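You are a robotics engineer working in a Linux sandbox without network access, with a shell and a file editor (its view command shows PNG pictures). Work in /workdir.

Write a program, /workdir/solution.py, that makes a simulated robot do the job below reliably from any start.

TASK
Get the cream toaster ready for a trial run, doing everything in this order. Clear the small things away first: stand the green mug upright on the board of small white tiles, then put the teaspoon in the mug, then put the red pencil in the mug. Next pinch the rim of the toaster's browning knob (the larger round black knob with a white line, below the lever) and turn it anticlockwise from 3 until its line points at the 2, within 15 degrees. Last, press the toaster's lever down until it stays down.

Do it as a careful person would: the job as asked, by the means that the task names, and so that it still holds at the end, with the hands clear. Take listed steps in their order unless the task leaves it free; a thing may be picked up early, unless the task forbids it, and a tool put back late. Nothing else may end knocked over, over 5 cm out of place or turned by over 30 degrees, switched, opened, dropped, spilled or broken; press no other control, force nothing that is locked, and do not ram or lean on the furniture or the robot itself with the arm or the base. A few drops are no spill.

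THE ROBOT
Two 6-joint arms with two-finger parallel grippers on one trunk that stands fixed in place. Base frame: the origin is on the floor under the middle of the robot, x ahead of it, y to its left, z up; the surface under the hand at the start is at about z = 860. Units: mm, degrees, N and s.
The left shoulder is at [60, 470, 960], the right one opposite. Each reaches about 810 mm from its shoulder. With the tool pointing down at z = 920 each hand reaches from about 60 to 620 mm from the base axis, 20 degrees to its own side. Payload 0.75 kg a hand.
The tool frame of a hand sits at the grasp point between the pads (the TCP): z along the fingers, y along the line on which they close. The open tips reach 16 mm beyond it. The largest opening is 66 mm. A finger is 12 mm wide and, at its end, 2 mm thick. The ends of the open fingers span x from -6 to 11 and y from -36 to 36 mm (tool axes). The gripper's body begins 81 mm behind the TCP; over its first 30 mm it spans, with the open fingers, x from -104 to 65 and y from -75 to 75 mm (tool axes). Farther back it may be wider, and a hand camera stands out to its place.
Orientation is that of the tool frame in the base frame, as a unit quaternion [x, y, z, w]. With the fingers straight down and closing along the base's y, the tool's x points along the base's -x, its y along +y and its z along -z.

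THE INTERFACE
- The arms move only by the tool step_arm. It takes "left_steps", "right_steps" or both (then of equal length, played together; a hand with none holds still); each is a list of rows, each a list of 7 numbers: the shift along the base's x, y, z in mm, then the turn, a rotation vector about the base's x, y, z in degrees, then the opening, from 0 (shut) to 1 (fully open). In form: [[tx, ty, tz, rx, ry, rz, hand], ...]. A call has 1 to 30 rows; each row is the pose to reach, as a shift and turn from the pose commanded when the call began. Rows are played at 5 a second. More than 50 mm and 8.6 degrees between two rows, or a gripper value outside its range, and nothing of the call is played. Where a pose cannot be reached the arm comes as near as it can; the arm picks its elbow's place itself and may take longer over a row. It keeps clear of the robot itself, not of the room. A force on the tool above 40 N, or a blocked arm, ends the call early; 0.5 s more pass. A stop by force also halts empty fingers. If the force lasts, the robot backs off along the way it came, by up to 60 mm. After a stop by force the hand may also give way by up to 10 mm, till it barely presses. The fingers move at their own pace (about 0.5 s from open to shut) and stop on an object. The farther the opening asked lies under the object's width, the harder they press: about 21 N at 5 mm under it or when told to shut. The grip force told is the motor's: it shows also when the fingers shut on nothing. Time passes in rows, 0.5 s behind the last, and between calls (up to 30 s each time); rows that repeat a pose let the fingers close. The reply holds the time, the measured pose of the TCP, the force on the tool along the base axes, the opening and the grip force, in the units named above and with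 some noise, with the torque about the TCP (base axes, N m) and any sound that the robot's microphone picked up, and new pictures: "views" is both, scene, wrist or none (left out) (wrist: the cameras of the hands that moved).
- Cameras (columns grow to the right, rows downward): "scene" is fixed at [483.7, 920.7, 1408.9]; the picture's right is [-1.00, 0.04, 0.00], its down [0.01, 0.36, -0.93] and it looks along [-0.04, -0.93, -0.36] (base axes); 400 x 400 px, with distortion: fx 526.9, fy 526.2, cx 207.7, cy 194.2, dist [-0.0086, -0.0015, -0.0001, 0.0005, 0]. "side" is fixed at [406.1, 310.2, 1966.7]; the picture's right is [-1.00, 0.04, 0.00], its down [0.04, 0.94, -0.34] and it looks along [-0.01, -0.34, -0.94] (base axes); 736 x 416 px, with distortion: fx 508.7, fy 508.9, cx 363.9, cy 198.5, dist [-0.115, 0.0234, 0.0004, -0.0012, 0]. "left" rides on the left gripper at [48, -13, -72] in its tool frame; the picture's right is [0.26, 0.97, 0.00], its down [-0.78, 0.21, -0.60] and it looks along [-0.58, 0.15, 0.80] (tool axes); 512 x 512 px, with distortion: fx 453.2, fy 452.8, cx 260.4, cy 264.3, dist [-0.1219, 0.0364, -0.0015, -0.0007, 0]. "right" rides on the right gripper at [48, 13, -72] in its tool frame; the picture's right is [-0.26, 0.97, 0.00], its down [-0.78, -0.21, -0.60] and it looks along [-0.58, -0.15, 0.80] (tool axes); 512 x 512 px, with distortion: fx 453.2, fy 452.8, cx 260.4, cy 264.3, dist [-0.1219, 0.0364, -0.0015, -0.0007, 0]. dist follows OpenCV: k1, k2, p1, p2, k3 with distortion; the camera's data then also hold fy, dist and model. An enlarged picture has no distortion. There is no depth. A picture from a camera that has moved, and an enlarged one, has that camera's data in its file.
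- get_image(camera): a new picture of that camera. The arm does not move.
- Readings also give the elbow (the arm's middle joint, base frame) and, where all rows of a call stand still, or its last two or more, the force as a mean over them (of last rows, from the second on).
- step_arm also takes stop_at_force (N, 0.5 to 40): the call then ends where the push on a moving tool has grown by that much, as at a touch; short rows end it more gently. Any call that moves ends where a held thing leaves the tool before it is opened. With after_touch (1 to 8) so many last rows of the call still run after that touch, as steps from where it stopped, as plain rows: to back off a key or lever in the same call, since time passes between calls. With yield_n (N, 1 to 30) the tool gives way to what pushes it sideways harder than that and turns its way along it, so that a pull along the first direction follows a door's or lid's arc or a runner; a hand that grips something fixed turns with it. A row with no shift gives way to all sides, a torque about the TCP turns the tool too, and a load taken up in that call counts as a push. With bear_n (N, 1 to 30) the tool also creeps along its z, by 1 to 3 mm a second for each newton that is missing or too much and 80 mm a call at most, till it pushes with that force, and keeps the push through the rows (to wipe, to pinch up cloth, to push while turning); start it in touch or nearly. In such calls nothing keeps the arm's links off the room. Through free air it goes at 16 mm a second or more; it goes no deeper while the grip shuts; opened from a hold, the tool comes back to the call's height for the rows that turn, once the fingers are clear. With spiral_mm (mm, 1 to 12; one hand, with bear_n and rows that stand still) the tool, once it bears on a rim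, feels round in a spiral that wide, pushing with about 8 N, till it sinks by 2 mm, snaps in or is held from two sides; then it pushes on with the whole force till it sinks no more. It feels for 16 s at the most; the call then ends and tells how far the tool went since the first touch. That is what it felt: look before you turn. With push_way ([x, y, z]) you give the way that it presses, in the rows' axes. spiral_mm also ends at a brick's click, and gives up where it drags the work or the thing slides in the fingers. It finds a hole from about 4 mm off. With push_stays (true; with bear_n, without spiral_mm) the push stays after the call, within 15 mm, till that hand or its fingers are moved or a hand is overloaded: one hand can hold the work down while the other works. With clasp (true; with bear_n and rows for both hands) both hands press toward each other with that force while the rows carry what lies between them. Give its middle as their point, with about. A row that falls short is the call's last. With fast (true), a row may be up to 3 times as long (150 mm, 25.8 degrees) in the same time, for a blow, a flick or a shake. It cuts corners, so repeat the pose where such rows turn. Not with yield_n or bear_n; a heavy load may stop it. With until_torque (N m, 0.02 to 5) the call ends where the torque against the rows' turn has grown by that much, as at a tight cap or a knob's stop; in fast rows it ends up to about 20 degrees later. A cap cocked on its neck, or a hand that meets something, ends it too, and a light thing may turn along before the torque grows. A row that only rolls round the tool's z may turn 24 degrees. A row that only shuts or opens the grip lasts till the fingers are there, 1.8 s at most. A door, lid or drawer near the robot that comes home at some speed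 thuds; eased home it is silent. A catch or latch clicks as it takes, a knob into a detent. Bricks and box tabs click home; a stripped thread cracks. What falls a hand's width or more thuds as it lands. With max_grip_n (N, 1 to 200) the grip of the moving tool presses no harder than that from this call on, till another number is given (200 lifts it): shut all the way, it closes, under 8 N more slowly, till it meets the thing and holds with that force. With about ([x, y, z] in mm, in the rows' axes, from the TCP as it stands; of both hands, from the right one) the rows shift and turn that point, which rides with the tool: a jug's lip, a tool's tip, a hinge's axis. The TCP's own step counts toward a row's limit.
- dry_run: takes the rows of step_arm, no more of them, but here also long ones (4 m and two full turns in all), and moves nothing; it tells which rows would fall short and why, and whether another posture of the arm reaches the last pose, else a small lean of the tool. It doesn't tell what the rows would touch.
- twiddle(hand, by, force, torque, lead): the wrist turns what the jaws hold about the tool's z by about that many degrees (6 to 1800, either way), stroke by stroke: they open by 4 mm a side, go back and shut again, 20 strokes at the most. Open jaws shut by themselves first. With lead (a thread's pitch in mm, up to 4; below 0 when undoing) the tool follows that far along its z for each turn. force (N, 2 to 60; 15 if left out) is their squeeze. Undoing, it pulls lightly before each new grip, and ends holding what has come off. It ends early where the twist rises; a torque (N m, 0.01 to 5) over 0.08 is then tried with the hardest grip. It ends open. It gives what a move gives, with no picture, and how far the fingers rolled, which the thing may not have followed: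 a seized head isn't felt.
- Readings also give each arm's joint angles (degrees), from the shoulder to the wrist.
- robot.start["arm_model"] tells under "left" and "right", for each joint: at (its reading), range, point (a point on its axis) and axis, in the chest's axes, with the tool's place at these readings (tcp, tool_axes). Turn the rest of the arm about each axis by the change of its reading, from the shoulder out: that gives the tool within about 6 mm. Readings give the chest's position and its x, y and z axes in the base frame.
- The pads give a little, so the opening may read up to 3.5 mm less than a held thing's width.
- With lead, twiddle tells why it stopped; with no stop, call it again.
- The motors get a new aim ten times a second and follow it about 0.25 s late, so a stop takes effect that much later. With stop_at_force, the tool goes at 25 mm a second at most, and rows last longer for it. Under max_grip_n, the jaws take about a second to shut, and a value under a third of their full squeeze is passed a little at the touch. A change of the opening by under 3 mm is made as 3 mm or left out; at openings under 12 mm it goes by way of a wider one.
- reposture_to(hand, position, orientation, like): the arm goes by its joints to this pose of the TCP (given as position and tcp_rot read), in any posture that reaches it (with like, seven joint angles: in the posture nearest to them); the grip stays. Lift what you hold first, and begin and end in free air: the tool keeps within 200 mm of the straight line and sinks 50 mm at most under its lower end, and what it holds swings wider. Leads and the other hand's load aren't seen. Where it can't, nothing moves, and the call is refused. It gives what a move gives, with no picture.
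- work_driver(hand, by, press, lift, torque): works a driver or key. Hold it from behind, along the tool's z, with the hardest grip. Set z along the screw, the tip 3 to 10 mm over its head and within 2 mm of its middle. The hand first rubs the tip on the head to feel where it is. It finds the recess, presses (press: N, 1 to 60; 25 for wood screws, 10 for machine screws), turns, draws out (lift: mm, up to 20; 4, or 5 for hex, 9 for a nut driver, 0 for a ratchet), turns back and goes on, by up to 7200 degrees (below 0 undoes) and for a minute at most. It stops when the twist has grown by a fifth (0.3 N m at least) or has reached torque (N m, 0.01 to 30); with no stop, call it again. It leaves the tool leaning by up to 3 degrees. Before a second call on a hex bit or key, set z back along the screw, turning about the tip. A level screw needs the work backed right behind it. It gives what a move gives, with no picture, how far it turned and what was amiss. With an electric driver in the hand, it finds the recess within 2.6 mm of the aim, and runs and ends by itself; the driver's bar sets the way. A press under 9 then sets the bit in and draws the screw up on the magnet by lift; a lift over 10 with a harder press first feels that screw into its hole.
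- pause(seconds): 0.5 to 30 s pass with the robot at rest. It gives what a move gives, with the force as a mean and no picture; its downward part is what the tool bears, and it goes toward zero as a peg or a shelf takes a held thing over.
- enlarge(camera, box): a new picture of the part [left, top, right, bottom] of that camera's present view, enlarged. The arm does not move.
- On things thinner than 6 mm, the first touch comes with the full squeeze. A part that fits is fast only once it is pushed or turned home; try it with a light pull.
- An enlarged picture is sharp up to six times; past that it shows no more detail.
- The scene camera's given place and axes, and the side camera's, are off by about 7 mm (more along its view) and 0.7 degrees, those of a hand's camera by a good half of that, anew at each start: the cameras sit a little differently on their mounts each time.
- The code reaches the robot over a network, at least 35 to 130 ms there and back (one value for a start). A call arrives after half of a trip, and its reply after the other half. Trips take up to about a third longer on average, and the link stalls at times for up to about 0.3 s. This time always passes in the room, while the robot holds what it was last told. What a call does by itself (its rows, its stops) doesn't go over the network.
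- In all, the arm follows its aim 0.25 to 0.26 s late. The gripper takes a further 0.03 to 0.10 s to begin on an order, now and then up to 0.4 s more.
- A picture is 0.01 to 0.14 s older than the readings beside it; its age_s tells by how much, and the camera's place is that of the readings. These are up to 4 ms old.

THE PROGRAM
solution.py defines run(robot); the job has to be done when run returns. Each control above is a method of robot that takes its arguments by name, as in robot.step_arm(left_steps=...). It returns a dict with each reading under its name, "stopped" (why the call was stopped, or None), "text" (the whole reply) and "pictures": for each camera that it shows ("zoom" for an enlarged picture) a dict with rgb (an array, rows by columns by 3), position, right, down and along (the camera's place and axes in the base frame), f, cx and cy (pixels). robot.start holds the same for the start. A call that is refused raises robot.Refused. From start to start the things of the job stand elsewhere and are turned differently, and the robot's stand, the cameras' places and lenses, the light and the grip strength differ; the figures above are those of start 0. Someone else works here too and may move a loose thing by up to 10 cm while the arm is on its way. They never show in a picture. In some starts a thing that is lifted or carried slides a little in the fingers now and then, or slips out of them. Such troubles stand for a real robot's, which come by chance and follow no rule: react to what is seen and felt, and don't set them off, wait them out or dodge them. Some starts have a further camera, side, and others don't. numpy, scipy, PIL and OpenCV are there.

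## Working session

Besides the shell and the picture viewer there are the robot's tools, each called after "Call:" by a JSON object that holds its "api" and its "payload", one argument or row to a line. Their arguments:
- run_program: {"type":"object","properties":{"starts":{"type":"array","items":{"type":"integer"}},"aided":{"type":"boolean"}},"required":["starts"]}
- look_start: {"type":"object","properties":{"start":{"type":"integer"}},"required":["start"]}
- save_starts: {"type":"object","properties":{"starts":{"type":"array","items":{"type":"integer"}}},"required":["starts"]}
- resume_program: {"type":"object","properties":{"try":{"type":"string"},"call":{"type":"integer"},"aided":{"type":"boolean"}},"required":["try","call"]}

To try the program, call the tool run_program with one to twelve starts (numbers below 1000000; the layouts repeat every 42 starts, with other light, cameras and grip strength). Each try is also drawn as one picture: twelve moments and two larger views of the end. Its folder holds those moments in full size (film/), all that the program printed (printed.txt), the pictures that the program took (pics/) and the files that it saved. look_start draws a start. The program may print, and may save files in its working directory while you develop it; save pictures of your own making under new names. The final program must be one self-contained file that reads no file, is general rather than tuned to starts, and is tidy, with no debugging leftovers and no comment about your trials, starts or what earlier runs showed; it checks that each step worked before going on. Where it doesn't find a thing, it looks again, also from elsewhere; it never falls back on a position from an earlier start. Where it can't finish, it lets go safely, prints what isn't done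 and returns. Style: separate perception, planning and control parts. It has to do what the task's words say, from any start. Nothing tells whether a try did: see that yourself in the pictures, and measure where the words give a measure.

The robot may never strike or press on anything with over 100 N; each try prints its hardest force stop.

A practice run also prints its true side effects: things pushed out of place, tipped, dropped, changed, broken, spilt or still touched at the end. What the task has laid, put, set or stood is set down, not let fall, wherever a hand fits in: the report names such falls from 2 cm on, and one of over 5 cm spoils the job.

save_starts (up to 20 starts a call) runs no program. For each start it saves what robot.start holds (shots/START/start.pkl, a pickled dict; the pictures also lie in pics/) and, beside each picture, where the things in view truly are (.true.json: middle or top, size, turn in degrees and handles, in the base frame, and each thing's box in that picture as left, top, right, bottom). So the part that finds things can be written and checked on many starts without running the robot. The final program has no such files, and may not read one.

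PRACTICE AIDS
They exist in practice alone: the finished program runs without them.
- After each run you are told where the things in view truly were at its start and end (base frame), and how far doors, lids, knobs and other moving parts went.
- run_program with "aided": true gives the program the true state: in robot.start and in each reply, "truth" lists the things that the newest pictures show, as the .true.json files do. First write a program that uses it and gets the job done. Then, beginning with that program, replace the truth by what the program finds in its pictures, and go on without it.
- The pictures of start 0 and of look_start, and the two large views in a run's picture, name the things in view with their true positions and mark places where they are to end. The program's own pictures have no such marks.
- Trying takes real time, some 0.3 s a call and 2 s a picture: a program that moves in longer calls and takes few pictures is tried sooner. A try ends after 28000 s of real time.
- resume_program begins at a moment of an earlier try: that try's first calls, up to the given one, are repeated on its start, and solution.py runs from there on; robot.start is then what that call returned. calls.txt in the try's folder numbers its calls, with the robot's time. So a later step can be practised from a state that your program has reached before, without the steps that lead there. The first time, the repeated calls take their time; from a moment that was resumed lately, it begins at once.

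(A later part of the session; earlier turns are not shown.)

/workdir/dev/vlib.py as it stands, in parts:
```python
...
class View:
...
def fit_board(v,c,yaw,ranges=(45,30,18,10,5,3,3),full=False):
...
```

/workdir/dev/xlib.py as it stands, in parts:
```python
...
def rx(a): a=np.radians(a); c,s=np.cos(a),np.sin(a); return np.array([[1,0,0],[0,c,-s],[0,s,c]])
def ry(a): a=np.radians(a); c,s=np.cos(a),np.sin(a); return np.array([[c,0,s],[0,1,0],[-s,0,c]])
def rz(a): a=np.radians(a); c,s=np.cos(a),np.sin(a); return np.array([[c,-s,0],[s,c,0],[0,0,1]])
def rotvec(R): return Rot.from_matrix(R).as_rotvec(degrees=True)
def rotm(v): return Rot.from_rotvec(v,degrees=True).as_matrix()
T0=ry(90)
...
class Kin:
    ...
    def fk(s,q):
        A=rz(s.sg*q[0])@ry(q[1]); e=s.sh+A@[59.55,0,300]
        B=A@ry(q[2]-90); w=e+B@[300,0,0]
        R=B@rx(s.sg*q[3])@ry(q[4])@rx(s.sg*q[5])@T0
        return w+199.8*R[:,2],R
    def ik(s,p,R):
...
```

Call:
{"api": "run_program", "payload": {
  "starts": [0,32,39,25],
  "aided": true
}}

```text
start 0: the program ran to its end; ended at 169 s after 53 calls; force stops 0; side effects: none; picture: runs/004_start0/film.png
truly, at the start (base frame, mm): mug middle [608.0, -30.0, 907.0], turned -161.0 degrees; tile sample board middle [397.0, 157.0, 871.0], turned -178.0 degrees; teaspoon middle [337.0, -170.0, 867.0], turned 61.0 degrees; pencil middle [482.0, -306.0, 864.0], turned -5.0 degrees; toaster browning dial middle [551.0, -219.0, 898.0], turned to 100.0 degrees (shut 0.0, open 250.0); toaster lever middle [661.0, -189.0, 986.0], slid to -0.0 (shut 0.0, open 76.0); marked panel middle [420.0, 401.0, 875.0], turned -90.0 degrees; MDF panel middle [420.0, 691.0, 875.0], turned -90.0 degrees; toaster cancel button middle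 [555.0, -159.0, 898.0], slid to -0.0 (shut 0.0, open 2.0); sanding block middle [620.0, 540.0, 875.0], turned -90.0 degrees
truly, at the end (base frame, mm): mug middle [608.0, -30.0, 907.0], turned -161.0 degrees; tile sample board middle [397.0, 157.0, 871.0], turned -178.0 degrees; teaspoon middle [337.0, -170.0, 867.0], turned 61.0 degrees; pencil middle [482.0, -306.0, 864.0], turned -5.0 degrees; toaster browning dial middle [551.0, -219.0, 898.0], turned to 100.0 degrees (shut 0.0, open 250.0); toaster lever middle [661.0, -189.0, 986.0], slid to -0.0 (shut 0.0, open 76.0); marked panel middle [420.0, 401.0, 875.0], turned -90.0 degrees
truly, parts that move: toaster browning dial turns from 0 (shut) to 250 (open) degrees: 100 at the start, 100 to 100 on the way, 100 at the end; toaster lever slides from 0 (shut) to 76 (open) mm: -0 at the start, -0 to -0 on the way, -0 at the end; toaster cancel button slides from 0 (shut) to 2 (open) mm: -0 at the start, -0 to -0 on the way, -0 at the end; vacuum lifter plunger slides from 0 (shut) to 20 (open) mm: -0 at the start, -0 to -0 on the way, -0 at the end
9   43.3 1090.2] err [-1.8 -2.5 -9.1] rot [-1.3  0.6 -0.1] F [ -9.1 -14.   -3.6] w 66.1 q [  62.2   13.6   83.5   -8.4   30.1 -162.9] None
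right t 120.1 cmd [ 255.4   64.7 1158.2] err [  1.6   1.  -18.5] rot [-1.8  0.8 -0.2] F [  0.3 -10.   -7.8] w 66.1 q [  79.1   13.3   73.9  -37.6   49.  -153.2] None
right t 123.5 cmd [ 305.9   37.5 1083.4] err [-1.5 -0.3 -8. ] rot [-1.2  0.5  0.5] F [ -5.9 -22.6  -9.2] w 66.1 q [ 75.4  27.3  56.7 -34.   76.4 -83.7] None
right t 126.4 cmd [ 322.9   32.7 1234. ] err [  1.8  11.2 -28.8] rot [-2.9  1.  -0.1] F [ 0.8 10.8  1.6] w 66.1 q [  72.3   21.    48.   -31.2   67.8 -151.2] None
right t 129.4 cmd [ 421.7   17.  1073.2] err [-0.5  0.1 -7.5] rot [-0.9  0.2  0.4] F [-18.1 -23.6 -13.6] w 66.1 q [  53.4   41.9   27.6    0.    86.6 -110. ] None
right t 131.4 cmd [ 411.5   46.8 1072.6] err [ 2.3 -0.4 -9.6] rot [-0.8  0.8 -0.3] F [5.6 7.9 6.6] w 66.1 q [  59.2   46.9   20.4  -11.5   86.  -126.7] None
right t 133.8 cmd [ 281.5   40.5 1225.6] err [  1.4  10.4 -25.5] rot [-2.7  0.9 -0.1] F [ 3.8 16.   5.9] w 66.1 q [  80.1   37.3   18.4  -40.7   93.6 -145.7] None
right t 139.6 cmd [ 342.8  -12.5 1090.9] err [  3.    4.3 -19.9] rot [-1.6  1.2 -0. ] F [14.2 20.3  8.5] w 66.1 q [ 52.2  37.5  33.2  16.8 100.7   4.9] None
right t 142.6 cmd [ 326.5  104.4 1055.7] err [  2.4   1.4 -19.5] rot [-1.7  0.9 -0. ] F [ 8.5 12.9  5.9] w 66.1 q [59.1 37.4 46.6 21.1 64.1 71.7] None
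right t 145.6 cmd [ 357.9   95.6 1146.4] err [  3.4   2.6 -18.7] rot [-1.5  0.9  0. ] F [ -9.5 -19.6 -12.6] w 66.1 q [ 60.7  37.2  31.2   4.6  68.9 147.1] None
right t 147.6 cmd [ 316.4   39.1 1245.5] err [  5.4   9.3 -29.8] rot [-2.7  1.2  0.1] F [ 5.8  8.7 -0.1] w 66.1 q [ 64.   28.3  28.2  -2.4  80.6 150.6] None
right t 152.6 cmd [ 433.3  -45.7 1045.2] err [ 0.2  1.  -5.6] rot [-0.5  0.3 -0.2] F [0.3 1.8 4.3] w 66.1 q [ 31.9  47.4  36.   55.9  98.7 -11.4] None
right t 156.4 cmd [ 392.3   26.3 1040.7] err [  2.9   1.1 -27.2] rot [-1.8  1.3  0.4] F [15.9 12.7 -3.8] w 66.1 q [43.6 24.3 89.9 85.4 40.5 41. ] None
right t 160.8 cmd [ 322.3  -82.8 1068.7] err [  1.9   2.6 -14.2] rot [-1.9  0.6  0.2] F [ 7.5 13.5 -2. ] w 66.1 q [ 67.3  -5.  120.4  93.1 -27.8 154.6] None
right t 167.6 cmd [ 326.4 -517.7 1215.4] err [  4.8  -0.  -10.9] rot [0.6 1.5 0.1] F [ 0.5 -0.7 -9.7] w 66.1 q [-12.4 -23.5  87.3   3.3  95.4   4.9] None
right t 168.6 cmd [ 306.6 -536.1 1219.3] err [  6.    0.7 -10.7] rot [0.6 1.8 0.4] F [ 2.   1.5 -9.2] w 66.1 q [-14.6 -23.8  85.9   0.1  99.8   0.1] None

start 32: the program ran to its end; ended at 171 s after 53 calls; force stops 0; side effects: none; picture: runs/004_start32/film.png
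truly, at the start (base frame, mm): mug middle [593.0, -63.0, 907.0], turned 169.0 degrees; tile sample board middle [411.0, 61.0, 871.0], turned -88.0 degrees; teaspoon middle [400.0, -157.0, 867.0], turned 104.0 degrees; pencil middle [486.0, -310.0, 864.0], turned 89.0 degrees; toaster browning dial middle [551.0, -280.0, 898.0], turned to 100.0 degrees (shut 0.0, open 250.0); toaster lever middle [661.0, -250.0, 986.0], slid to -0.0 (shut 0.0, open 76.0); marked panel middle [420.0, 340.0, 875.0], turned -90.0 degrees; MDF panel middle [420.0, 630.0, 875.0], turned -90.0 degrees; toaster cancel button middle [555.0, -220.0, 898.0], slid to -0.0 (shut 0.0, open 2.0); sanding block middle [620.0, 490.0, 875.0], turned -90.0 degrees
truly, at the end (base frame, mm): mug middle [593.0, -63.0, 907.0], turned 169.0 degrees; tile sample board middle [411.0, 61.0, 871.0], turned -88.0 degrees; teaspoon middle [400.0, -157.0, 867.0], turned 104.0 degrees; pencil middle [486.0, -310.0, 864.0], turned 89.0 degrees; toaster browning dial middle [551.0, -280.0, 898.0], turned to 100.0 degrees (shut 0.0, open 250.0); toaster lever middle [661.0, -250.0, 986.0], slid to -0.0 (shut 0.0, open 76.0); marked panel middle [420.0, 340.0, 875.0], turned -90.0 degrees
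truly, parts that move: toaster browning dial turns from 0 (shut) to 250 (open) degrees: 100 at the start, 100 to 100 on the way, 100 at the end; toaster lever slides from 0 (shut) to 76 (open) mm: -0 at the start, -0 to -0 on the way, -0 at the end; toaster cancel button slides from 0 (shut) to 2 (open) mm: -0 at the start, -0 to -0 on the way, -0 at the end
7] rot [-1.6  0.3  0. ] F [2.4 1.7 8.3] w 65.9 q [ 38.1   6.7  70.8  20.3  59.6 153. ] None
right t 126.1 cmd [ 289.4  -35.4 1126.5] err [-1.  -0.9 -2.7] rot [-0.2 -0.2 -0.7] F [-12.2 -19.9 -13.8] w 65.9 q [58.2 16.5 57.9 10.  88.6 53.4] None
right t 129.0 cmd [ 274.2  107.8 1052.7] err [-1.1 -1.9 -4.9] rot [-1.2 -0.4 -0.6] F [-1.3 -8.3  0.5] w 65.9 q [ 76.4  36.3  44.9 -22.1  72.  134.7] None
right t 131.0 cmd [ 255.4   80.3 1045.9] err [-1.7 -0.6 -4.4] rot [-0.7 -0.6 -0.4] F [ -7.1 -30.1 -12.7] w 65.9 q [ 76.4  39.4  36.9 -17.1  88.  107.4] None
right t 134.7 cmd [ 246.2    9.  1050.5] err [ -0.7   2.2 -15.4] rot [-1.1  0.7  0.3] F [ 3.4 16.9  2.8] w 65.9 q [ 80.5  39.8  40.4 -32.7 106.4  19.9] None
right t 136.5 cmd [ 261.2    9.2 1036.6] err [-2.3 -0.7 -2.4] rot [0.1 0.2 0.2] F [ -7.2 -29.  -10.6] w 65.9 q [ 75.7  46.2  25.8 -24.4 115.3   2.1] None
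right t 139.4 cmd [ 423.2  -78.6 1070.5] err [-1.4 -0.4 -3.4] rot [-0.3  1.4  0.1] F [1.9 2.8 5. ] w 65.9 q [ 41.   47.   15.8  18.5 115.2 -65.9] None
right t 142.0 cmd [ 395.2 -126.6 1109.7] err [  5.    3.7 -17.9] rot [-0.7  1.9 -0.3] F [21.7 15.4  7.3] w 65.9 q [ 35.1  38.2  30.5  30.1 118.6 -20.4] None
right t 143.9 cmd [ 423.9 -132.5 1132.7] err [  4.    1.2 -12.2] rot [-0.4  1.7 -0.4] F [13.8  7.   6.6] w 65.9 q [ 27.7  38.1  30.   44.9 114.1   0.9] None
right t 145.5 cmd [ 425.8 -142.9 1108.6] err [  4.4   0.3 -16.9] rot [-0.7  2.3 -0.5] F [28.8 15.  13.6] w 65.9 q [ 29.6  31.5  43.4  32.1 106.8  -3.9] None
right t 148.8 cmd [ 458.2  -56.7 1047.3] err [-1.1 -0.5  0.1] rot [-0.7 -0.6 -0.2] F [3.7 2.5 7.2] w 65.9 q [29.3 32.1 63.9 59.3 75.3 51.2] None
right t 151.6 cmd [ 354.7  -78.5 1208.7] err [183.8  93.7  36.1] rot [ -2.9 -66.3  41. ] F [ 2.8  2.1 -3.7] w 65.9 q [45.1 25.5 59.9 89.1  0.9 66.2] None
SHORT ['left_position: [337.6, 562.0, 1220.4]', 'left_tcp_rot: [-0.094, 0.969, 0.087, 0.212]']
right t 157.1 cmd [ 368.5   28.8 1141.2] err [ 0.5 -0.8 -9.3] rot [-1.1  0.7 -0.5] F [ -9.9 -26.5 -14.2] w 65.9 q [  66.4   30.8   39.6  -25.2   79.9 -159.2] None
right t 163.8 cmd [ 443.6  -24.5 1125.9] err [ 0.9  1.4 -8.8] rot [-0.9  0.7  0.2] F [-19.9 -14.9 -11.6] w 65.9 q [39.7 42.5 20.3 29.5 93.7 41.5] None
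right t 166.6 cmd [ 461.   -50.8 1145.2] err [  3.    2.6 -16.7] rot [-1.2  1.1  0.2] F [-6.9 -3.2 -5.1] w 65.9 q [32.6 44.3 19.4 43.8 95.5 93.8] None
right t 170.5 cmd [ 306.6 -536.1 1219.3] err [ 6.4 -0.9 -5. ] rot [ 0.5  1.  -0.1] F [11.  -1.8 11.4] w 65.9 q [-14.9 -23.7  84.8   0.  100.    0.3] None

start 39: the program ran to its end; ended at 157 s after 52 calls; force stops 0; side effects: none; picture: runs/004_start39/film.png
truly, at the start (base frame, mm): mug middle [622.0, -64.0, 907.0], turned -16.0 degrees; tile sample board middle [380.0, 16.0, 871.0], turned -71.0 degrees; teaspoon middle [355.0, -240.0, 867.0], turned 121.0 degrees; pencil middle [404.0, -395.0, 864.0], turned 40.0 degrees; toaster browning dial middle [552.0, -253.0, 898.0], turned to 100.0 degrees (shut 0.0, open 250.0); toaster lever middle [661.0, -223.0, 986.0], slid to -0.0 (shut 0.0, open 76.0); marked panel middle [420.0, 367.0, 875.0], turned -90.0 degrees; MDF panel middle [420.0, 657.0, 875.0], turned -90.0 degrees; toaster cancel button middle [555.0, -193.0, 898.0], slid to -0.0 (shut 0.0, open 2.0); sanding block middle [620.0, 490.0, 875.0], turned -90.0 degrees
truly, at the end (base frame, mm): mug middle [622.0, -64.0, 907.0], turned -16.0 degrees; tile sample board middle [380.0, 16.0, 871.0], turned -71.0 degrees; teaspoon middle [355.0, -240.0, 867.0], turned 121.0 degrees; pencil middle [404.0, -395.0, 864.0], turned 40.0 degrees; toaster browning dial middle [552.0, -253.0, 898.0], turned to 100.0 degrees (shut 0.0, open 250.0); toaster lever middle [661.0, -223.0, 986.0], slid to -0.0 (shut 0.0, open 76.0); MDF panel middle [420.0, 657.0, 875.0], turned -90.0 degrees; marked panel middle [420.0, 367.0, 875.0], turned -90.0 degrees
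truly, parts that move: toaster browning dial turns from 0 (shut) to 250 (open) degrees: 100 at the start, 100 to 100 on the way, 100 at the end; toaster lever slides from 0 (shut) to 76 (open) mm: -0 at the start, -0 to -0 on the way, -0 at the end; toaster cancel button slides from 0 (shut) to 2 (open) mm: -0 at the start, -0 to -0 on the way, -0 at the end; vacuum lifter plunger slides from 0 (shut) to 20 (open) mm: -0 at the start, -0 to -0 on the way, -0 at the end
-10.5  -9.8] w 66.1 q [ 30.1  21.9  61.6  33.4 100.7  -6.3] None
right t 112.0 cmd [ 304.7  -43.7 1083.9] err [-0.6 -2.9 -5.6] rot [-0.4  0.7 -0.3] F [ -9.5 -11.5  -7. ] w 66.1 q [48.7 22.4 60.2 28.8 92.9 39.4] None
right t 114.8 cmd [ 284.1  -30.4 1036.1] err [-1.1 -2.9 -1.3] rot [ 0.3  0.9 -0.5] F [ -5.7 -13.2  -4.3] w 66.1 q [ 63.9  30.8  50.3  -2.4 102.1   7. ] None
right t 117.1 cmd [ 378.2  -34.9 1030.9] err [-2.1 -1.8 -3. ] rot [-0.1  1.2 -0.1] F [-18.6 -26.7 -11.6] w 66.1 q [ 56.4  43.4  29.4  -7.1 107.1 -43. ] None
right t 121.7 cmd [ 344.5    5.1 1084.9] err [  0.7   0.8 -13.6] rot [-1.4  0.1 -0.3] F [-1.7 -1.7 -3.6] w 66.1 q [ 49.5  42.9  26.   28.4 103.1  84.9] None
right t 124.3 cmd [ 323.7  -12.3 1255.8] err [  5.    8.1 -19. ] rot [-2.4  1.  -0.3] F [5.  7.4 2.3] w 66.1 q [ 59.4  23.7  28.8   1.6  88.9 134.4] None
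right t 127.1 cmd [ 420.4  -50.9 1123.2] err [ 0.4 -0.2 -3.8] rot [-1.6  0.2 -0.1] F [8.8 6.3 8.5] w 66.1 q [ 39.5  25.6  49.7  28.3  81.9 157.8] None
right t 133.4 cmd [ 300.7 -187.2 1109.3] err [ 2.6  0.7 -6.8] rot [-0.7  1.9  0.1] F [12.3 11.6  7.3] w 66.1 q [ 46.4  -8.6  93.5   5.7  77.5 -31.8] None
right t 136.6 cmd [ 316.3 -136.8 1081.2] err [ 0.7  0.4 -8.6] rot [-1.9  1.9 -0. ] F [10.  12.3  6.3] w 66.1 q [ 54.3  -9.8 105.6  -5.3  49.1 -92.2] None
right t 138.4 cmd [ 331.3 -195.7 1155.6] err [  1.1   2.2 -11.7] rot [-2.2  2.4  0.3] F [ 0.8  2.7 -9.2] w 66.1 q [ 44.2 -12.5  92.6   2.5  70.1 -98. ] None
right t 140.4 cmd [ 343.3  -82.6 1115.8] err [-1.3 -2.7 -1.2] rot [-1.1  1.4  0.2] F [ -9.1 -17.4 -11.6] w 66.1 q [ 61.8  10.4  70.5 -19.8  80.  -80.2] None
right t 143.6 cmd [ 292.4  -34.6 1056.4] err [  0.4   0.8 -13.8] rot [-2.7  1.3 -1. ] F [ 6.4 17.   1.9] w 66.1 q [  72.4    5.9   96.5  -37.    48.6 -126.6] None
right t 145.9 cmd [ 264.  -128.8 1084.3] err [-0.9  2.  -6.1] rot [-2.1  1.3 -0.7] F [ 5.  14.4  0.3] w 66.1 q [ 82.  -14.4 130.2 -89.9  50.2 -70. ] None
right t 147.7 cmd [ 372.1 -266.8 1142.2] err [-18.3 106.7 -59.1] rot [-11.8  -6.  -14.1] F [ 2.  -0.6 -3.1] w 66.1 q [  48.   -18.5  129.   -62.4    3.6 -100.6] None
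SHORT ['left_position: [307.5, 536.6, 1218.5]', 'left_tcp_rot: [-0.128, 0.977, 0.024, 0.171]']
right t 156.2 cmd [ 306.6 -536.1 1219.3] err [  6.1  -2.1 -10.6] rot [0.1 1.9 0.1] F [ 2.3  0.  -9.3] w 66.1 q [-14.9 -23.7  85.9  -0.3  99.7  -0.3] None
right t 157.0 cmd [ 306.6 -536.1 1219.3] err [  5.8  -1.6 -10.3] rot [0.3 1.9 0.1] F [ 1.4  0.5 -8.4] w 66.1 q [-14.9 -23.7  85.8  -0.2  99.8  -0.2] None

start 25: the program ran to its end; ended at 159 s after 51 calls; force stops 0; side effects: none; picture: runs/004_start25/film.png
truly, at the start (base frame, mm): mug middle [618.0, 101.0, 907.0], turned -110.0 degrees; tile sample board middle [366.0, 166.0, 871.0], turned -90.0 degrees; teaspoon middle [391.0, -103.0, 867.0], turned 134.0 degrees; pencil middle [370.0, -197.0, 864.0], turned -10.0 degrees; toaster browning dial middle [552.0, -95.0, 898.0], turned to 100.0 degrees (shut 0.0, open 250.0); toaster lever middle [661.0, -65.0, 986.0], slid to -0.0 (shut 0.0, open 76.0)
truly, at the end (base frame, mm): mug middle [618.0, 101.0, 907.0], turned -110.0 degrees; tile sample board middle [366.0, 166.0, 871.0], turned -90.0 degrees; teaspoon middle [391.0, -103.0, 867.0], turned 134.0 degrees; pencil middle [370.0, -197.0, 864.0], turned -10.0 degrees; toaster browning dial middle [552.0, -95.0, 898.0], turned to 100.0 degrees (shut 0.0, open 250.0); toaster lever middle [661.0, -65.0, 986.0], slid to -0.0 (shut 0.0, open 76.0); marked panel middle [420.0, 525.0, 875.0], turned -90.0 degrees
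truly, parts that move: toaster browning dial turns from 0 (shut) to 250 (open) degrees: 100 at the start, 100 to 100 on the way, 100 at the end; toaster lever slides from 0 (shut) to 76 (open) mm: -0 at the start, -0 to -0 on the way, -0 at the end; toaster cancel button slides from 0 (shut) to 2 (open) mm: -0 at the start, -0 to -0 on the way, -0 at the end
2.5  5.4] w 66.0 q [ 55.6  -8.7 102.7 -11.2  50.9 -76.8] None
right t 109.5 cmd [ 338.2  -36.3 1092.8] err [-0.5 -1.  -4.2] rot [-0.6  0.1 -0.2] F [-9.4 -8.7 -3.5] w 66.0 q [45.9 17.6 68.1 31.4 77.  12.1] None
right t 111.5 cmd [ 251.6  -23.6 1190.8] err [  3.8   4.3 -21.9] rot [-2.2  1.  -0.4] F [ 0.9  0.1 -7.8] w 66.0 q [54.8 13.2 59.5 30.4 85.  36.6] None
right t 116.1 cmd [ 441.5  -23.4 1061.1] err [-2.1  0.4 -1. ] rot [-1.3  0.1  0.5] F [1.5 0.7 5.7] w 66.0 q [ 36.4  25.1  70.7  51.6  59.2 124. ] None
right t 118.8 cmd [ 412.8  -10.8 1070.2] err [-2.1 -0.1 -6.5] rot [-1.7  0.2 -0.1] F [-17.7 -11.   -3.2] w 66.0 q [34.  35.8 60.7 69.9 80.4 77.6] None
right t 121.7 cmd [ 399.9 -106.7 1141.9] err [-0.1  1.8 -7.1] rot [-0.7  0.9 -0.4] F [-19.   -9.6  -8.8] w 66.0 q [ 27.2  36.7  41.1  64.6 110.5  37.4] None
right t 124.1 cmd [ 254.8   22.5 1203.5] err [  4.1   6.2 -23. ] rot [-2.6  1.1 -0.3] F [ 4.1  4.8 -2.6] w 66.0 q [60.2 25.9 35.9 22.3 91.5 49.8] None
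right t 127.2 cmd [ 303.6  124.9 1104. ] err [-1.8 -1.8 -8.4] rot [-1.9  0.1 -0.2] F [ -9.4 -24.1  -8.9] w 66.0 q [ 66.2  39.2  31.6   5.6  71.7 119.8] None
right t 133.9 cmd [ 286.4   69.7 1213.8] err [  0.5  11.  -25.4] rot [-2.7  1.7  0.2] F [ 4.2 11.9  1.7] w 66.0 q [ 76.   29.8  34.1 -26.6  76.2 -99.7] None
right t 136.1 cmd [ 283.4   57.3 1236.2] err [  1.1   9.5 -22.6] rot [-2.8  1.2 -0.2] F [ 5.5 27.3 15.6] w 66.0 q [  77.8   27.5   34.8  -32.9   77.2 -136.2] None
right t 139.8 cmd [ 274.7  -40.4 1110.8] err [ 53.3  84.2 144. ] rot [ 34.3   0.1 -18.7] F [ 5.2 14.6 -3.6] w 66.0 q [  63.2    3.9   86.1  -88.6    2.1 -129.3] None
SHORT ['left_position: [305.0, 538.9, 1225.5]', 'left_tcp_rot: [-0.129, 0.977, 0.015, 0.172]']
right t 144.4 cmd [ 270.7  -91.8 1158.4] err [  3.4   1.4 -12.5] rot [-1.4  1.  -0.1] F [8.  8.4 1.9] w 66.0 q [  38.3   -8.2  109.  -105.   -59.2 -133.7] None
right t 146.4 cmd [ 355.   -81.5 1063.5] err [-2.4  0.7 -3.6] rot [-0.7  0.4  0. ] F [-8.  -3.7  0.2] w 66.0 q [  32.1    8.7  108.8  -91.5  -60.7 -166. ] None
right t 150.7 cmd [ 360.4 -154.5 1102.6] err [  1.6   2.7 -12.5] rot [-0.7  1.   0.5] F [10.8  6.9  1.4] w 66.0 q [  30.   -10.5  118.  -108.9  -41.2  -39.4] None
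right t 157.4 cmd [ 320.6 -545.4 1217.4] err [  4.6   0.2 -10.1] rot [-0.1  1.6  0.2] F [ 1.3  1.  -7.5] w 66.0 q [-12.8 -23.7  87.2  -4.1  95.1  -1.1] None
right t 158.4 cmd [ 306.6 -536.1 1219.3] err [ 3.3 -0.4 -7.8] rot [0.2 1.7 0.4] F [ 1.4  0.3 -8. ] w 66.0 q [-14.7 -24.   85.5  -0.2 100.3  -0.3] None
```

```bash
cd /workdir; cat > dev/a2.py <<'E'
import sys; sys.path.insert(0,'dev')
from vlib import *
out=[]
for s in (0,32,39,25):
    st,log=pickle.load(open(f'runs/004_start{s}/log.pkl','rb'))
    b=[t for t in st['truth'] if t['name']=='tile sample board'][0]; c=np.array(b['centre'])+[0,0,11]
    prev={}
    for r in log:
        side=r['cmd'][0]; q=np.delete(r[side+'_joint angles'],2)
        if side in r['pictures'] and 'qc' in r and 'short' not in r:
            v=View(r['pictures'][side]); w,ok,res=fit_board(v,c,b['yaw'])
            p=np.array(r[side+'_position']);R=Rot.from_quat(r[side+'_tcp_rot']).as_matrix()
            qc=min(Kin(side).ik(r['cmd'][1],r['cmd'][2]),key=lambda a:np.abs(a-q).sum())
            out.append(dict(s=s,side=side,q=q,qc=qc,qp=prev[side],p=p,R=R,vt=v.t,vR=v.R,wt=w.t,wR=w.R,ok=ok,res=res,c=c,f=np.array(r[side+'_wrist_force']),m=np.array(r[side+'_moment'])))
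        prev[side]=q
pickle.dump(out,open('dev/cal.pkl','wb'))
for o in out[:44]:
    D=o['wR']@o['vR'].T; pt=D@(o['p']-o['vt'])+o['wt']
    print(o['side'][0],'%.2f %.2f'%(o['ok'],o['res']),o['q'],'e',o['q']-o['qc'],np.sign(o['qc']-o['qp']).astype(int),'tool',o['R'].T@rotvec(D),'dtcp',pt-o['p'])
E
python3 dev/a2.py
```

```text
l 0.87 0.27 [ 21.   -1.4  80.1  10.8 106.6 -26.4] e [-0.5 -0.7  1.3  0.2 -0.5  0.2] [ 1  1 -1  1  1 -1] tool [-1.4  1.3  3. ] dtcp [-8.5  0.7 15. ]
l 0.86 0.69 [ 33.5   6.   84.7  -1.2  78.8 -92.2] e [-0.5  0.  -0.5  0.9  0.9 -0.4] [ 1  1  1 -1 -1 -1] tool [2.1 1.  4.2] dtcp [4.4 1.8 9.7]
l 0.95 0.52 [  44.6   -4.3   71.8  -19.2   85.6 -139.2] e [-0.   2.1 -0.6  0.4  1.4  0.1] [ 1 -1 -1 -1  1 -1] tool [4.  0.7 5.4] dtcp [ -6.8 -17.3  15.3]
l 0.92 0.48 [  24.6    5.5   62.8    5.   102.6 -120. ] e [-0.2  0.4  0.   0.6  0.5 -0.5] [-1  1 -1  1  1  1] tool [2.8 0.2 4.1] dtcp [ 7.1 -2.6 16.1]
l 0.92 0.56 [  49.4   24.9   28.7  -23.1  120.4 -141.4] e [-0.3  2.  -3.   0.4  2.2 -0.5] [ 1  1 -1 -1  1 -1] tool [2.2 3.  3.2] dtcp [-18.5  -6.7   9.1]
l 0.92 0.72 [  53.5   31.6   13.2  -22.5  111.6 -160.5] e [-0.3  2.9 -4.9 -0.3  3.6 -1. ] [ 1  1 -1  1 -1 -1] tool [1.  4.4 3.5] dtcp [-27.9   9.8   6.1]
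l 0.89 0.49 [  81.6   31.7   39.4  -58.4  109.4 -155.5] e [-0.2  3.3 -2.4  0.6  1.5 -1.1] [ 1 -1  1 -1 -1  1] tool [0.  0.7 2.3] dtcp [-8.1  6.2 10.5]
l 0.87 0.45 [ 66.4  -2.6  91.8 -24.8  95.7   2.7] e [ 0.3  1.4 -0.2 -0.   0.2 -0.2] [-1 -1  1  1 -1  1] tool [-1.1  0.5  3.4] dtcp [-7.3  2.1  2.3]
l 0.94 0.52 [ 44.7 -22.8 111.4  19.6  66.8  59.9] e [ 0.6  0.9 -0.3 -1.3  0.5  0.6] [-1 -1  1  1 -1  1] tool [-0.8 -1.3  4.1] dtcp [-9.1 -2.6  2.3]
l 0.91 0.48 [ 39.6 -38.  124.6  20.2  58.7  80.8] e [ 0.9  0.8 -0.6 -1.4  0.5  1.5] [-1 -1  1  1 -1  1] tool [-0.5 -1.4  4.2] dtcp [-9.2 -3.   4. ]
l 0.95 0.49 [ 37.5 -44.9 119.8  11.6  50.3 143. ] e [ 0.8  1.1 -0.2 -1.4  1.5  1.3] [-1 -1 -1 -1 -1  1] tool [ 1.2 -1.7  5.1] dtcp [-11.   -6.2   8.5]
l 0.89 0.50 [ 31.9 -22.4 109.6  22.8  50.3 143.2] e [ 0.7  0.1  0.5 -1.2  0.4  1.3] [-1  1 -1  1 -1 -1] tool [ 1.8 -2.5  5.4] dtcp [ -6.5 -10.9  11.7]
l 0.90 0.57 [10.8 12.9 79.6 46.5 90.3 88.9] e [ 0.2 -0.1  0.3 -0.9  0.3  0.8] [-1  1 -1  1  1 -1] tool [-1.7 -2.   3.2] dtcp [ 6.8 -5.1 11. ]
l 0.83 0.58 [24.  19.8 63.4 30.5 98.3 99.5] e [ 0.2  0.1  0.2 -0.6  0.3  0.4] [ 1  1 -1 -1  1  1] tool [-1.7 -0.   3.2] dtcp [ 7.2 -0.5  5.8]
l 0.91 0.82 [ 32.8  25.4  48.3  30.8 104.   82.5] e [ 0.1  0.   0.7 -0.8 -0.1  0.6] [ 1  1 -1  1  1 -1] tool [1.  1.2 4.2] dtcp [ 1.   8.  10.7]
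l 0.92 0.52 [ 45.2  12.1  48.4  -1.1  99.2 141. ] e [ 0.2  3.  -1.7 -0.4  1.7  0. ] [ 1 -1  1 -1 -1  1] tool [1.9 0.4 4.1] dtcp [-12.1   5.1   8.5]
l 0.93 0.49 [ 59.9  18.2  37.    6.2 110.3 103.3] e [ 0.1  0.4 -0.3 -0.7  0.5  0.3] [ 1  1 -1  1  1 -1] tool [ 1.6 -1.1  4.5] dtcp [-13.6   5.9   2.6]
l 0.87 0.54 [ 72.9  12.9  79.5 -25.9  81.1 111.1] e [ 0.5  2.3 -0.5 -0.1  1.1  0.2] [ 1 -1  1 -1 -1  1] tool [ 0.3 -0.9  3.7] dtcp [-5.9 -1.5  2.5]
l 0.91 0.47 [ 82.3 -25.6 123.5 -52.1  81.7 -25.8] e [ 0.1  0.9 -0.6  0.9  0.1 -0.7] [ 1 -1  1 -1  1 -1] tool [0.  1.7 3.9] dtcp [-6.8  1.9  5.2]
l 0.91 0.48 [ 20.8 -21.8 123.   15.4  52.3 -96.8] e [-0.1 -0.4  0.3  0.3  1.2 -0.5] [-1  1 -1  1 -1 -1] tool [0.7 1.  4. ] dtcp [-4.   7.6  7.3]
l 0.95 0.48 [  -8.1  -25.8  117.2   32.8   68.8 -156.4] e [ 0.1  1.4 -0.1 -0.6  1.1  0.4] [-1 -1 -1  1  1 -1] tool [1.2 0.  4.2] dtcp [-2.2  9.2 12.1]
l 0.87 0.49 [ -6.2  -4.7 122.6  71.6  79.3  61.9] e [-0.1 -0.5 -0.  -1.  -0.3  0.9] [1 1 1 1 1 1] tool [-0.4 -1.6  4.2] dtcp [ 0.1  2.  14.5]
r 0.97 0.29 [  34.2   -0.3  105.3 -113.7  -13.5   -7.4] e [-7.  -4.2 -1.4  0.1 12.2 14.2] [ 1  1  1  1 -1 -1] tool [-1.2 -2.9 -4.2] dtcp [-5.3 -3.7 16.6]
r 0.72 0.31 [  35.4    4.1   93.  -102.6  -39.6 -100.2] e [-20.6  -1.6   1.5  57.2 -12.5 -41.8] [ 1  1 -1 -1 -1 -1] tool [ 2.1 -4.  -3.4] dtcp [-17.4   2.   16.2]
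r 0.63 0.26 [  25.6    6.9   73.3 -107.4  -65.2  -77.4] e [-18.4   3.6  -4.6  30.8  -9.8  -6.1] [ 1 -1 -1 -1 -1  1] tool [ 1.4 -4.7 -1.9] dtcp [-11.9  59.5  17. ]
r 0.59 0.29 [  21.4    9.2   71.7 -100.8  -81.2 -110.5] e [-20.1  12.8 -18.   24.8 -28.4   4.5] [ 1 -1  1 -1  1 -1] tool [ 3.2 -3.6 -1. ] dtcp [-14.4  55.9  15. ]
r 0.92 0.28 [ 42.6   8.6  88.9  34.8  63.2 -37.9] e [ 0.2  0.1  0.7 -0.4  0.   0.2] [ 1 -1  1  1  1 -1] tool [ 2.1  1.5 -2.5] dtcp [ -2.5 -15.3   7.5]
r 0.98 0.47 [ 60.2   8.5  82.9 -13.8  56.9 -67.9] e [ 0.1  0.3  0.6 -0.   0.3  0.2] [ 1 -1 -1 -1 -1 -1] tool [ 0.4  1.7 -3.6] dtcp [-3.9 -2.8 21.5]
r 0.96 0.45 [ 75.5  -7.3  98.7 -39.2  51.1 -93.6] e [-0.1  1.9 -0.3  0.5  0.5 -0.4] [ 1 -1  1 -1 -1 -1] tool [-0.5  1.4 -4.2] dtcp [-17.7   5.   23.8]
r 0.92 0.51 [  62.2   13.6   83.5   -8.4   30.1 -162.9] e [ 0.2  0.1  0.9 -0.5  0.4  0.5] [-1  1 -1  1 -1 -1] tool [-2.1 -0.8 -4.9] dtcp [-17.6   7.6  15.6]
r 0.95 0.39 [  79.1   13.3   73.9  -37.6   49.  -153.2] e [-0.2  0.9  1.3  0.2 -0.4  0.1] [ 1 -1 -1 -1  1  1] tool [-2.1  0.9 -4.4] dtcp [-24.3   7.7   8.3]
r 0.92 0.66 [ 75.4  27.3  56.7 -34.   76.4 -83.7] e [ 0.1  0.3  0.6  0.3  0.1 -0.5] [-1  1 -1  1  1  1] tool [-0.1  2.8 -3.2] dtcp [-12.7   8.5  19.7]
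r 0.88 0.30 [  72.3   21.    48.   -31.2   67.8 -151.2] e [ 0.2  2.4  0.7 -0.1 -0.1  0.3] [-1 -1 -1  1 -1 -1] tool [-3.1  1.3 -4.3] dtcp [-25.   14.1  16.4]
r 0.93 0.56 [  53.4   41.9   27.6    0.    86.6 -110. ] e [ 0.1  0.   1.2 -0.2 -0.5 -0.4] [-1  1 -1  1  1  1] tool [-2.4  1.6 -2.6] dtcp [ 5.1  4.8 19. ]
r 0.89 0.58 [  59.2   46.9   20.4  -11.5   86.  -126.7] e [-0.3  1.1 -0.5  0.2  0.6 -0.1] [ 1  1 -1 -1 -1 -1] tool [-3.3  1.3 -3.1] dtcp [-2.2 10.9 19.8]
r 0.87 0.46 [  80.1   37.3   18.4  -40.7   93.6 -145.7] e [-0.1  2.7 -0.3  0.4  0.4 -0.1] [ 1 -1 -1 -1  1 -1] tool [-3.   2.8 -2.7] dtcp [-25.3  11.   11.8]
r 0.92 0.50 [ 52.2  37.5  33.2  16.8 100.7   4.9] e [-0.   2.2 -0.2 -0.  -0.1 -0. ] [-1 -1  1  1  1  1] tool [ 3.8 -0.2 -0.8] dtcp [-4.5 -4.5 12.5]
r 0.78 0.49 [59.1 37.4 46.6 21.1 64.1 71.7] e [-0.2  1.9 -0.3 -0.   0.4  0. ] [ 1 -1  1  1 -1  1] tool [ 0.7 -3.5 -2.9] dtcp [-12.2  -2.4   1.8]
r 0.88 0.50 [ 60.7  37.2  31.2   4.6  68.9 147.1] e [-0.2  1.3  0.7  0.2 -0.1 -0.3] [ 1 -1 -1 -1  1  1] tool [-3.  -2.2 -3.5] dtcp [-17.8   5.9  10.1]
r 0.90 0.50 [ 64.   28.3  28.2  -2.4  80.6 150.6] e [-0.1  0.7  4.1  0.  -1.9 -0.1] [ 1 -1 -1 -1  1  1] tool [-3.4 -2.4 -3.2] dtcp [-22.5   8.7  12.9]
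r 0.91 0.27 [ 31.9  47.4  36.   55.9  98.7 -11.4] e [ 0.1  0.3  0.3 -0.4 -0.3  0. ] [-1  1  1  1  1 -1] tool [ 2.9  0.9 -0.3] dtcp [  3.3 -10.1   1.8]
r 0.88 0.53 [43.6 24.3 89.9 85.4 40.5 41. ] e [-0.2  2.7  0.   0.2  0.4 -0.9] [ 1 -1  1  1 -1  1] tool [ 2.4 -3.3 -3.2] dtcp [-15.   -4.9   4.5]
r 0.97 0.44 [ 67.3  -5.  120.4  93.1 -27.8 154.6] e [-0.2  1.7 -0.1  0.3  0.3 -0.8] [ 1 -1  1  1 -1  1] tool [ 0.2 -0.  -4.4] dtcp [-13.9  -5.6  19.8]
l 0.63 0.65 [ -9.1  -6.8 103.6  50.5 100.5 -41.5] e [-0.4 -0.8  0.3 -0.1 -0.4  0.5] [ 1  1  1  1  1 -1] tool [18.7 -7.   6. ] dtcp [ 25.3 126.6 -92.5]
```

```bash
cd /workdir; cat > dev/a3.py <<'E'
import sys; sys.path.insert(0,'dev')
from vlib import *
np.set_printoptions(precision=2)
D=pickle.load(open('dev/cal.pkl','rb'))
def frames(k,q):
    A0=rz(k.sg*q[0]);A=A0@ry(q[1]); e=k.sh+A@[59.55,0,300]
    B=A@ry(q[2]-90); w=e+B@[300,0,0]; C=B@rx(k.sg*q[3]); E=C@ry(q[4]); R=E@rx(k.sg*q[5])@T0; p=w+199.8*R[:,2]
    axes=[np.array([0,0,k.sg]),A[:,1],A[:,1],k.sg*B[:,0],C[:,1],k.sg*E[:,0]]; pts=[k.sh,k.sh,e,w,w,w]
    ms=[(1,.7926,k.sh+A@[20.7,0,226.5]),(2,.3222,e+B@[105.7,0,0]),(3,.4148,e+C@[251.3,6.8,0]),(4,.1154,w+E@[46.7,0,10.6]),(5,.2517,p+R@[-4,0,-90.5]),(5,.4216,p+R@[-34,0,-105.6]),(5,.1726,p+R@[-10,0,-65])]
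    return axes,pts,ms,p,R
def grav(k,q):
    axes,pts,ms,p,R=frames(k,q)
    return np.array([sum(np.cross(c-pts[j],[0,0,-9.81e-3*m])@axes[j] for l,m,c in ms if l>=j) for j in range(6)])
if __name__=='__main__':
  for s in (0,32,39,25):
    for side in('left','right'):
        k=Kin(side); O=[o for o in D if o['s']==s and o['side']==side and o['ok']>.75 and o['res']<.9 and np.linalg.norm(rotvec(o['wR']@o['vR'].T))<10]
        Rc=Rot.from_matrix([o['R'].T@o['vR'] for o in O]).mean().as_matrix(); tc=np.array([48,13*k.sg,-72.])
        G=[grav(k,o['q']) for o in O]
        for name,mask in(('off',[1,0,0,0]),('off+comp',[1,1,0,0]),('off+play',[1,0,1,0]),('off+comp+play',[1,1,1,0]),('all+dir',[1,1,1,1])):
            def res(x):
                r=[]
                for o,g in zip(O,G):
                    dq=x[:6]+mask[1]*x[6:12]*g+mask[2]*x[12:18]*np.tanh(g/np.array([1,.3,.2,.05,.05,.02]))+mask[3]*x[27:33]*np.sign(o['qc']-o['qp'])
                    p,R=k.fk(o['q']+dq); ct=p+R@(tc+x[18:21]); cR=R@rotm(x[21:24])@Rc
                    Z=rz(x[26]); wt=Z@(o['wt']-o['c'])+o['c']+[x[24],x[25],0]; wR=Z@o['wR']
                    # error of board centre in camera frame + rotation
                    cc=o['c']+[x[24],x[25],0]
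                    r+=[*((cc-ct)@cR-(cc-wt)@wR),*(rotvec(cR@wR.T)*3)]
                return np.r_[r,x[:18]/5,x[18:21]/3,x[21:24]/.4,x[24:27]/.4,x[27:]/3]
            f=least_squares(res,np.zeros(33),loss='soft_l1',f_scale=2); r=f.fun[:-33].reshape(-1,6); x=f.x
            print(s,side,len(O),name,'rms',np.sqrt((r**2).mean(0))/[1,1,1,3,3,3])
            if name in('off+comp+play','all+dir'): print('    off',x[:6],'comp',x[6:12],'play',x[12:18],'cam',x[18:24],'dir',x[27:])
E
python3 dev/a3.py
```

```text
0 left 22 off rms [1.08 1.28 2.55 1.45 1.44 0.37]
0 left 22 off+comp rms [0.92 1.24 2.58 1.4  1.43 0.38]
0 left 22 off+play rms [1.05 1.28 2.58 1.44 1.45 0.37]
0 left 22 off+comp+play rms [0.92 1.31 2.54 1.4  1.44 0.38]
    off [ 0.12 -0.1  -0.59 -0.45  0.88 -3.99] comp [-0.   -0.01  0.15 -0.12  0.22  1.91] play [-0.    0.46 -0.59  0.07 -0.05 -0.08] cam [ 4.52  0.6  -9.3   0.4   0.16  0.  ] dir [0. 0. 0. 0. 0. 0.]
0 left 22 all+dir rms [1.06 1.22 2.42 1.35 1.42 0.39]
    off [ 0.22  0.72 -0.57 -0.56  0.93 -3.9 ] comp [ 0.   -0.01  0.1  -0.13  0.88  0.3 ] play [ 0.   -0.37 -0.57  0.11 -0.09 -0.04] cam [ 4.3   0.42 -8.76  0.46  0.16  0.  ] dir [ 0.04 -0.02  0.18  0.02  0.11  0.01]
0 right 18 off rms [2.26 1.24 2.34 1.01 0.77 0.39]
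0 right 18 off+comp rms [2.27 1.1  2.   1.03 0.73 0.42]
0 right 18 off+play rms [2.22 1.21 2.35 1.   0.76 0.38]
0 right 18 off+comp+play rms [2.1  1.12 2.04 1.02 0.74 0.42]
    off [ 0.96  0.28 -0.66 -2.49 -0.68 -2.21] comp [-0.    0.06  0.2  -0.56 -0.01 -4.63] play [ 0.    0.28 -0.66  0.07 -0.06  0.34] cam [ 11.03  -6.31 -20.43  -0.4   -0.64   0.08] dir [0. 0. 0. 0. 0. 0.]
0 right 18 all+dir rms [1.96 1.12 1.91 1.01 0.73 0.4 ]
    off [ 1.02  0.24 -0.73 -2.58 -0.69 -2.06] comp [ 0.    0.06  0.24 -0.48 -0.26 -3.81] play [-0.    0.24 -0.73  0.07 -0.02  0.31] cam [ 11.11  -6.23 -20.51  -0.46  -0.63   0.08] dir [-0.03 -0.07 -0.1  -0.02  0.02 -0.03]
32 left 18 off rms [1.28 1.09 1.69 0.54 1.1  0.24]
32 left 18 off+comp rms [1.2  1.05 1.74 0.54 1.09 0.24]
32 left 18 off+play rms [1.05 1.17 1.75 0.52 1.1  0.25]
32 left 18 off+comp+play rms [1.07 1.05 1.79 0.53 1.08 0.26]
    off [-2.17 -0.36  0.24  3.76  1.71 -1.77] comp [ 0.   -0.01 -0.    0.24  0.21  0.18] play [-0.   -0.22  0.24 -0.03 -0.15 -0.09] cam [ 1.87 -6.69 -6.93  0.33  0.2   0.07] dir [0. 0. 0. 0. 0. 0.]
32 left 18 all+dir rms [0.97 1.18 1.67 0.53 1.07 0.22]
    off [-2.17 -0.32  0.2   3.76  1.74 -1.72] comp [-0.   -0.01  0.01  0.13  0.15  0.05] play [-0.   -0.22  0.2  -0.01 -0.14 -0.07] cam [ 1.65 -6.59 -7.03  0.36  0.22  0.07] dir [ 0.03 -0.04  0.1   0.06  0.1   0.03]
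32 right 21 off rms [0.89 1.24 2.18 0.92 0.86 0.31]
32 right 21 off+comp rms [0.95 1.24 2.11 0.91 0.7  0.32]
32 right 21 off+play rms [0.99 1.15 2.27 0.9  0.76 0.32]
32 right 21 off+comp+play rms [0.99 1.16 2.09 0.91 0.7  0.33]
    off [ 0.25 -0.28  0.48 -1.48  0.9  -0.17] comp [ 0.    0.03 -0.18  0.78  0.47  0.6 ] play [-0.   -0.28  0.48 -0.04 -0.16  0.02] cam [ 2.3  -0.43 -0.55 -0.11  0.3   0.01] dir [0. 0. 0. 0. 0. 0.]
32 right 21 all+dir rms [0.96 1.2  2.   0.9  0.68 0.36]
    off [ 0.25 -0.27  0.26 -1.48  0.97 -0.15] comp [-0.    0.03 -0.09  0.84  0.47 -0.22] play [ 0.   -0.27  0.26 -0.04 -0.18  0.11] cam [ 2.38 -0.46 -0.58 -0.15  0.27  0.01] dir [-0.   -0.02  0.03  0.05  0.05 -0.11]
39 left 21 off rms [1.03 1.07 1.59 0.87 0.58 0.22]
39 left 21 off+comp rms [1.09 1.01 1.94 0.87 0.48 0.24]
39 left 21 off+play rms [0.97 1.14 1.74 0.87 0.54 0.22]
39 left 21 off+comp+play rms [1.04 1.03 1.92 0.86 0.47 0.25]
    off [ 0.97 -0.48 -0.25 -1.33 -1.47 -0.62] comp [0.   0.03 0.2  0.69 0.36 1.98] play [-0.   -0.48 -0.25 -0.01 -0.08 -0.11] cam [ 5.01 -1.76 -4.    0.14  0.09  0.01] dir [0. 0. 0. 0. 0. 0.]
39 left 21 all+dir rms [1.07 1.1  1.8  0.86 0.48 0.23]
    off [ 0.92 -0.6  -0.06 -1.32 -1.47 -0.59] comp [-0.    0.05  0.14  0.9   0.28  2.04] play [-0.   -0.6  -0.06 -0.07 -0.07 -0.12] cam [ 4.9  -1.88 -4.    0.15  0.11  0.02] dir [ 0.06 -0.1  -0.04  0.03 -0.01  0.06]
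39 right 19 off rms [1.49 1.13 2.2  0.65 0.96 0.2 ]
39 right 19 off+comp rms [1.45 1.21 2.12 0.67 0.92 0.21]
39 right 19 off+play rms [1.17 1.05 2.23 0.62 0.98 0.2 ]
39 right 19 off+comp+play rms [1.24 1.08 1.97 0.64 0.95 0.19]
    off [-1.24 -0.24 -0.19  1.28  2.64  0.54] comp [-0.    0.04  0.09  0.6   0.51  0.76] play [-0.   -0.24 -0.19 -0.21 -0.27 -0.06] cam [-0.67  3.21 -6.83  0.02 -0.02 -0.04] dir [0. 0. 0. 0. 0. 0.]
39 right 19 all+dir rms [1.25 1.04 1.78 0.62 0.96 0.21]
    off [-1.28 -0.06 -0.41  1.31  2.73  0.39] comp [ 0.   -0.01  0.16  0.53  0.55  1.56] play [-0.   -0.06 -0.41 -0.2  -0.3  -0.16] cam [-0.38  3.1  -7.02  0.05 -0.05 -0.04] dir [-0.01  0.13 -0.03 -0.07 -0.04 -0.02]
25 left 21 off rms [1.19 1.12 1.94 1.12 1.2  0.24]
25 left 21 off+comp rms [1.14 0.9  2.12 1.16 1.09 0.24]
25 left 21 off+play rms [1.08 0.97 2.07 1.16 1.13 0.23]
25 left 21 off+comp+play rms [1.09 0.86 2.16 1.16 1.08 0.24]
    off [-1.08 -0.11  0.61  2.57 -0.45  1.01] comp [ 0.   -0.06 -0.16  0.23 -0.19  1.4 ] play [ 0.   -0.11  0.61  0.06  0.08 -0.04] cam [  3.72  -4.96 -11.58   0.09  -0.23   0.04] dir [0. 0. 0. 0. 0. 0.]
25 left 21 all+dir rms [1.09 0.95 2.07 1.13 1.07 0.28]
    off [-1.13 -0.1   0.47  2.63 -0.48  0.94] comp [ 0.   -0.06 -0.07  0.29 -0.56  1.84] play [-0.   -0.11  0.47  0.04  0.15 -0.04] cam [  3.64  -5.2  -11.78   0.07  -0.2    0.04] dir [-0.01  0.06 -0.04 -0.    0.06  0.07]
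25 right 21 off rms [1.32 1.43 3.44 0.7  0.72 0.24]
25 right 21 off+comp rms [1.21 1.59 3.43 0.57 0.47 0.23]
25 right 21 off+play rms [1.29 1.63 3.42 0.63 0.6  0.25]
25 right 21 off+comp+play rms [1.22 1.53 3.43 0.57 0.47 0.24]
    off [ 0.17 -1.1   0.73 -0.35 -1.35 -2.61] comp [-0.    0.05  0.07  1.47 -0.48 -1.32] play [ 0.   -1.1   0.73 -0.08  0.07  0.26] cam [-0.26  1.29 -3.78 -0.25 -0.1  -0.04] dir [0. 0. 0. 0. 0. 0.]
25 right 21 all+dir rms [1.27 1.51 3.1  0.51 0.48 0.22]
    off [ 0.08 -1.    1.04 -0.22 -1.37 -2.76] comp [ 0.    0.   -0.03  1.47 -0.44 -1.37] play [-0.   -1.    1.04 -0.08  0.05  0.27] cam [-0.52  0.82 -3.12 -0.22 -0.07 -0.03] dir [ 0.03  0.13  0.01  0.03 -0.01  0.02]
```

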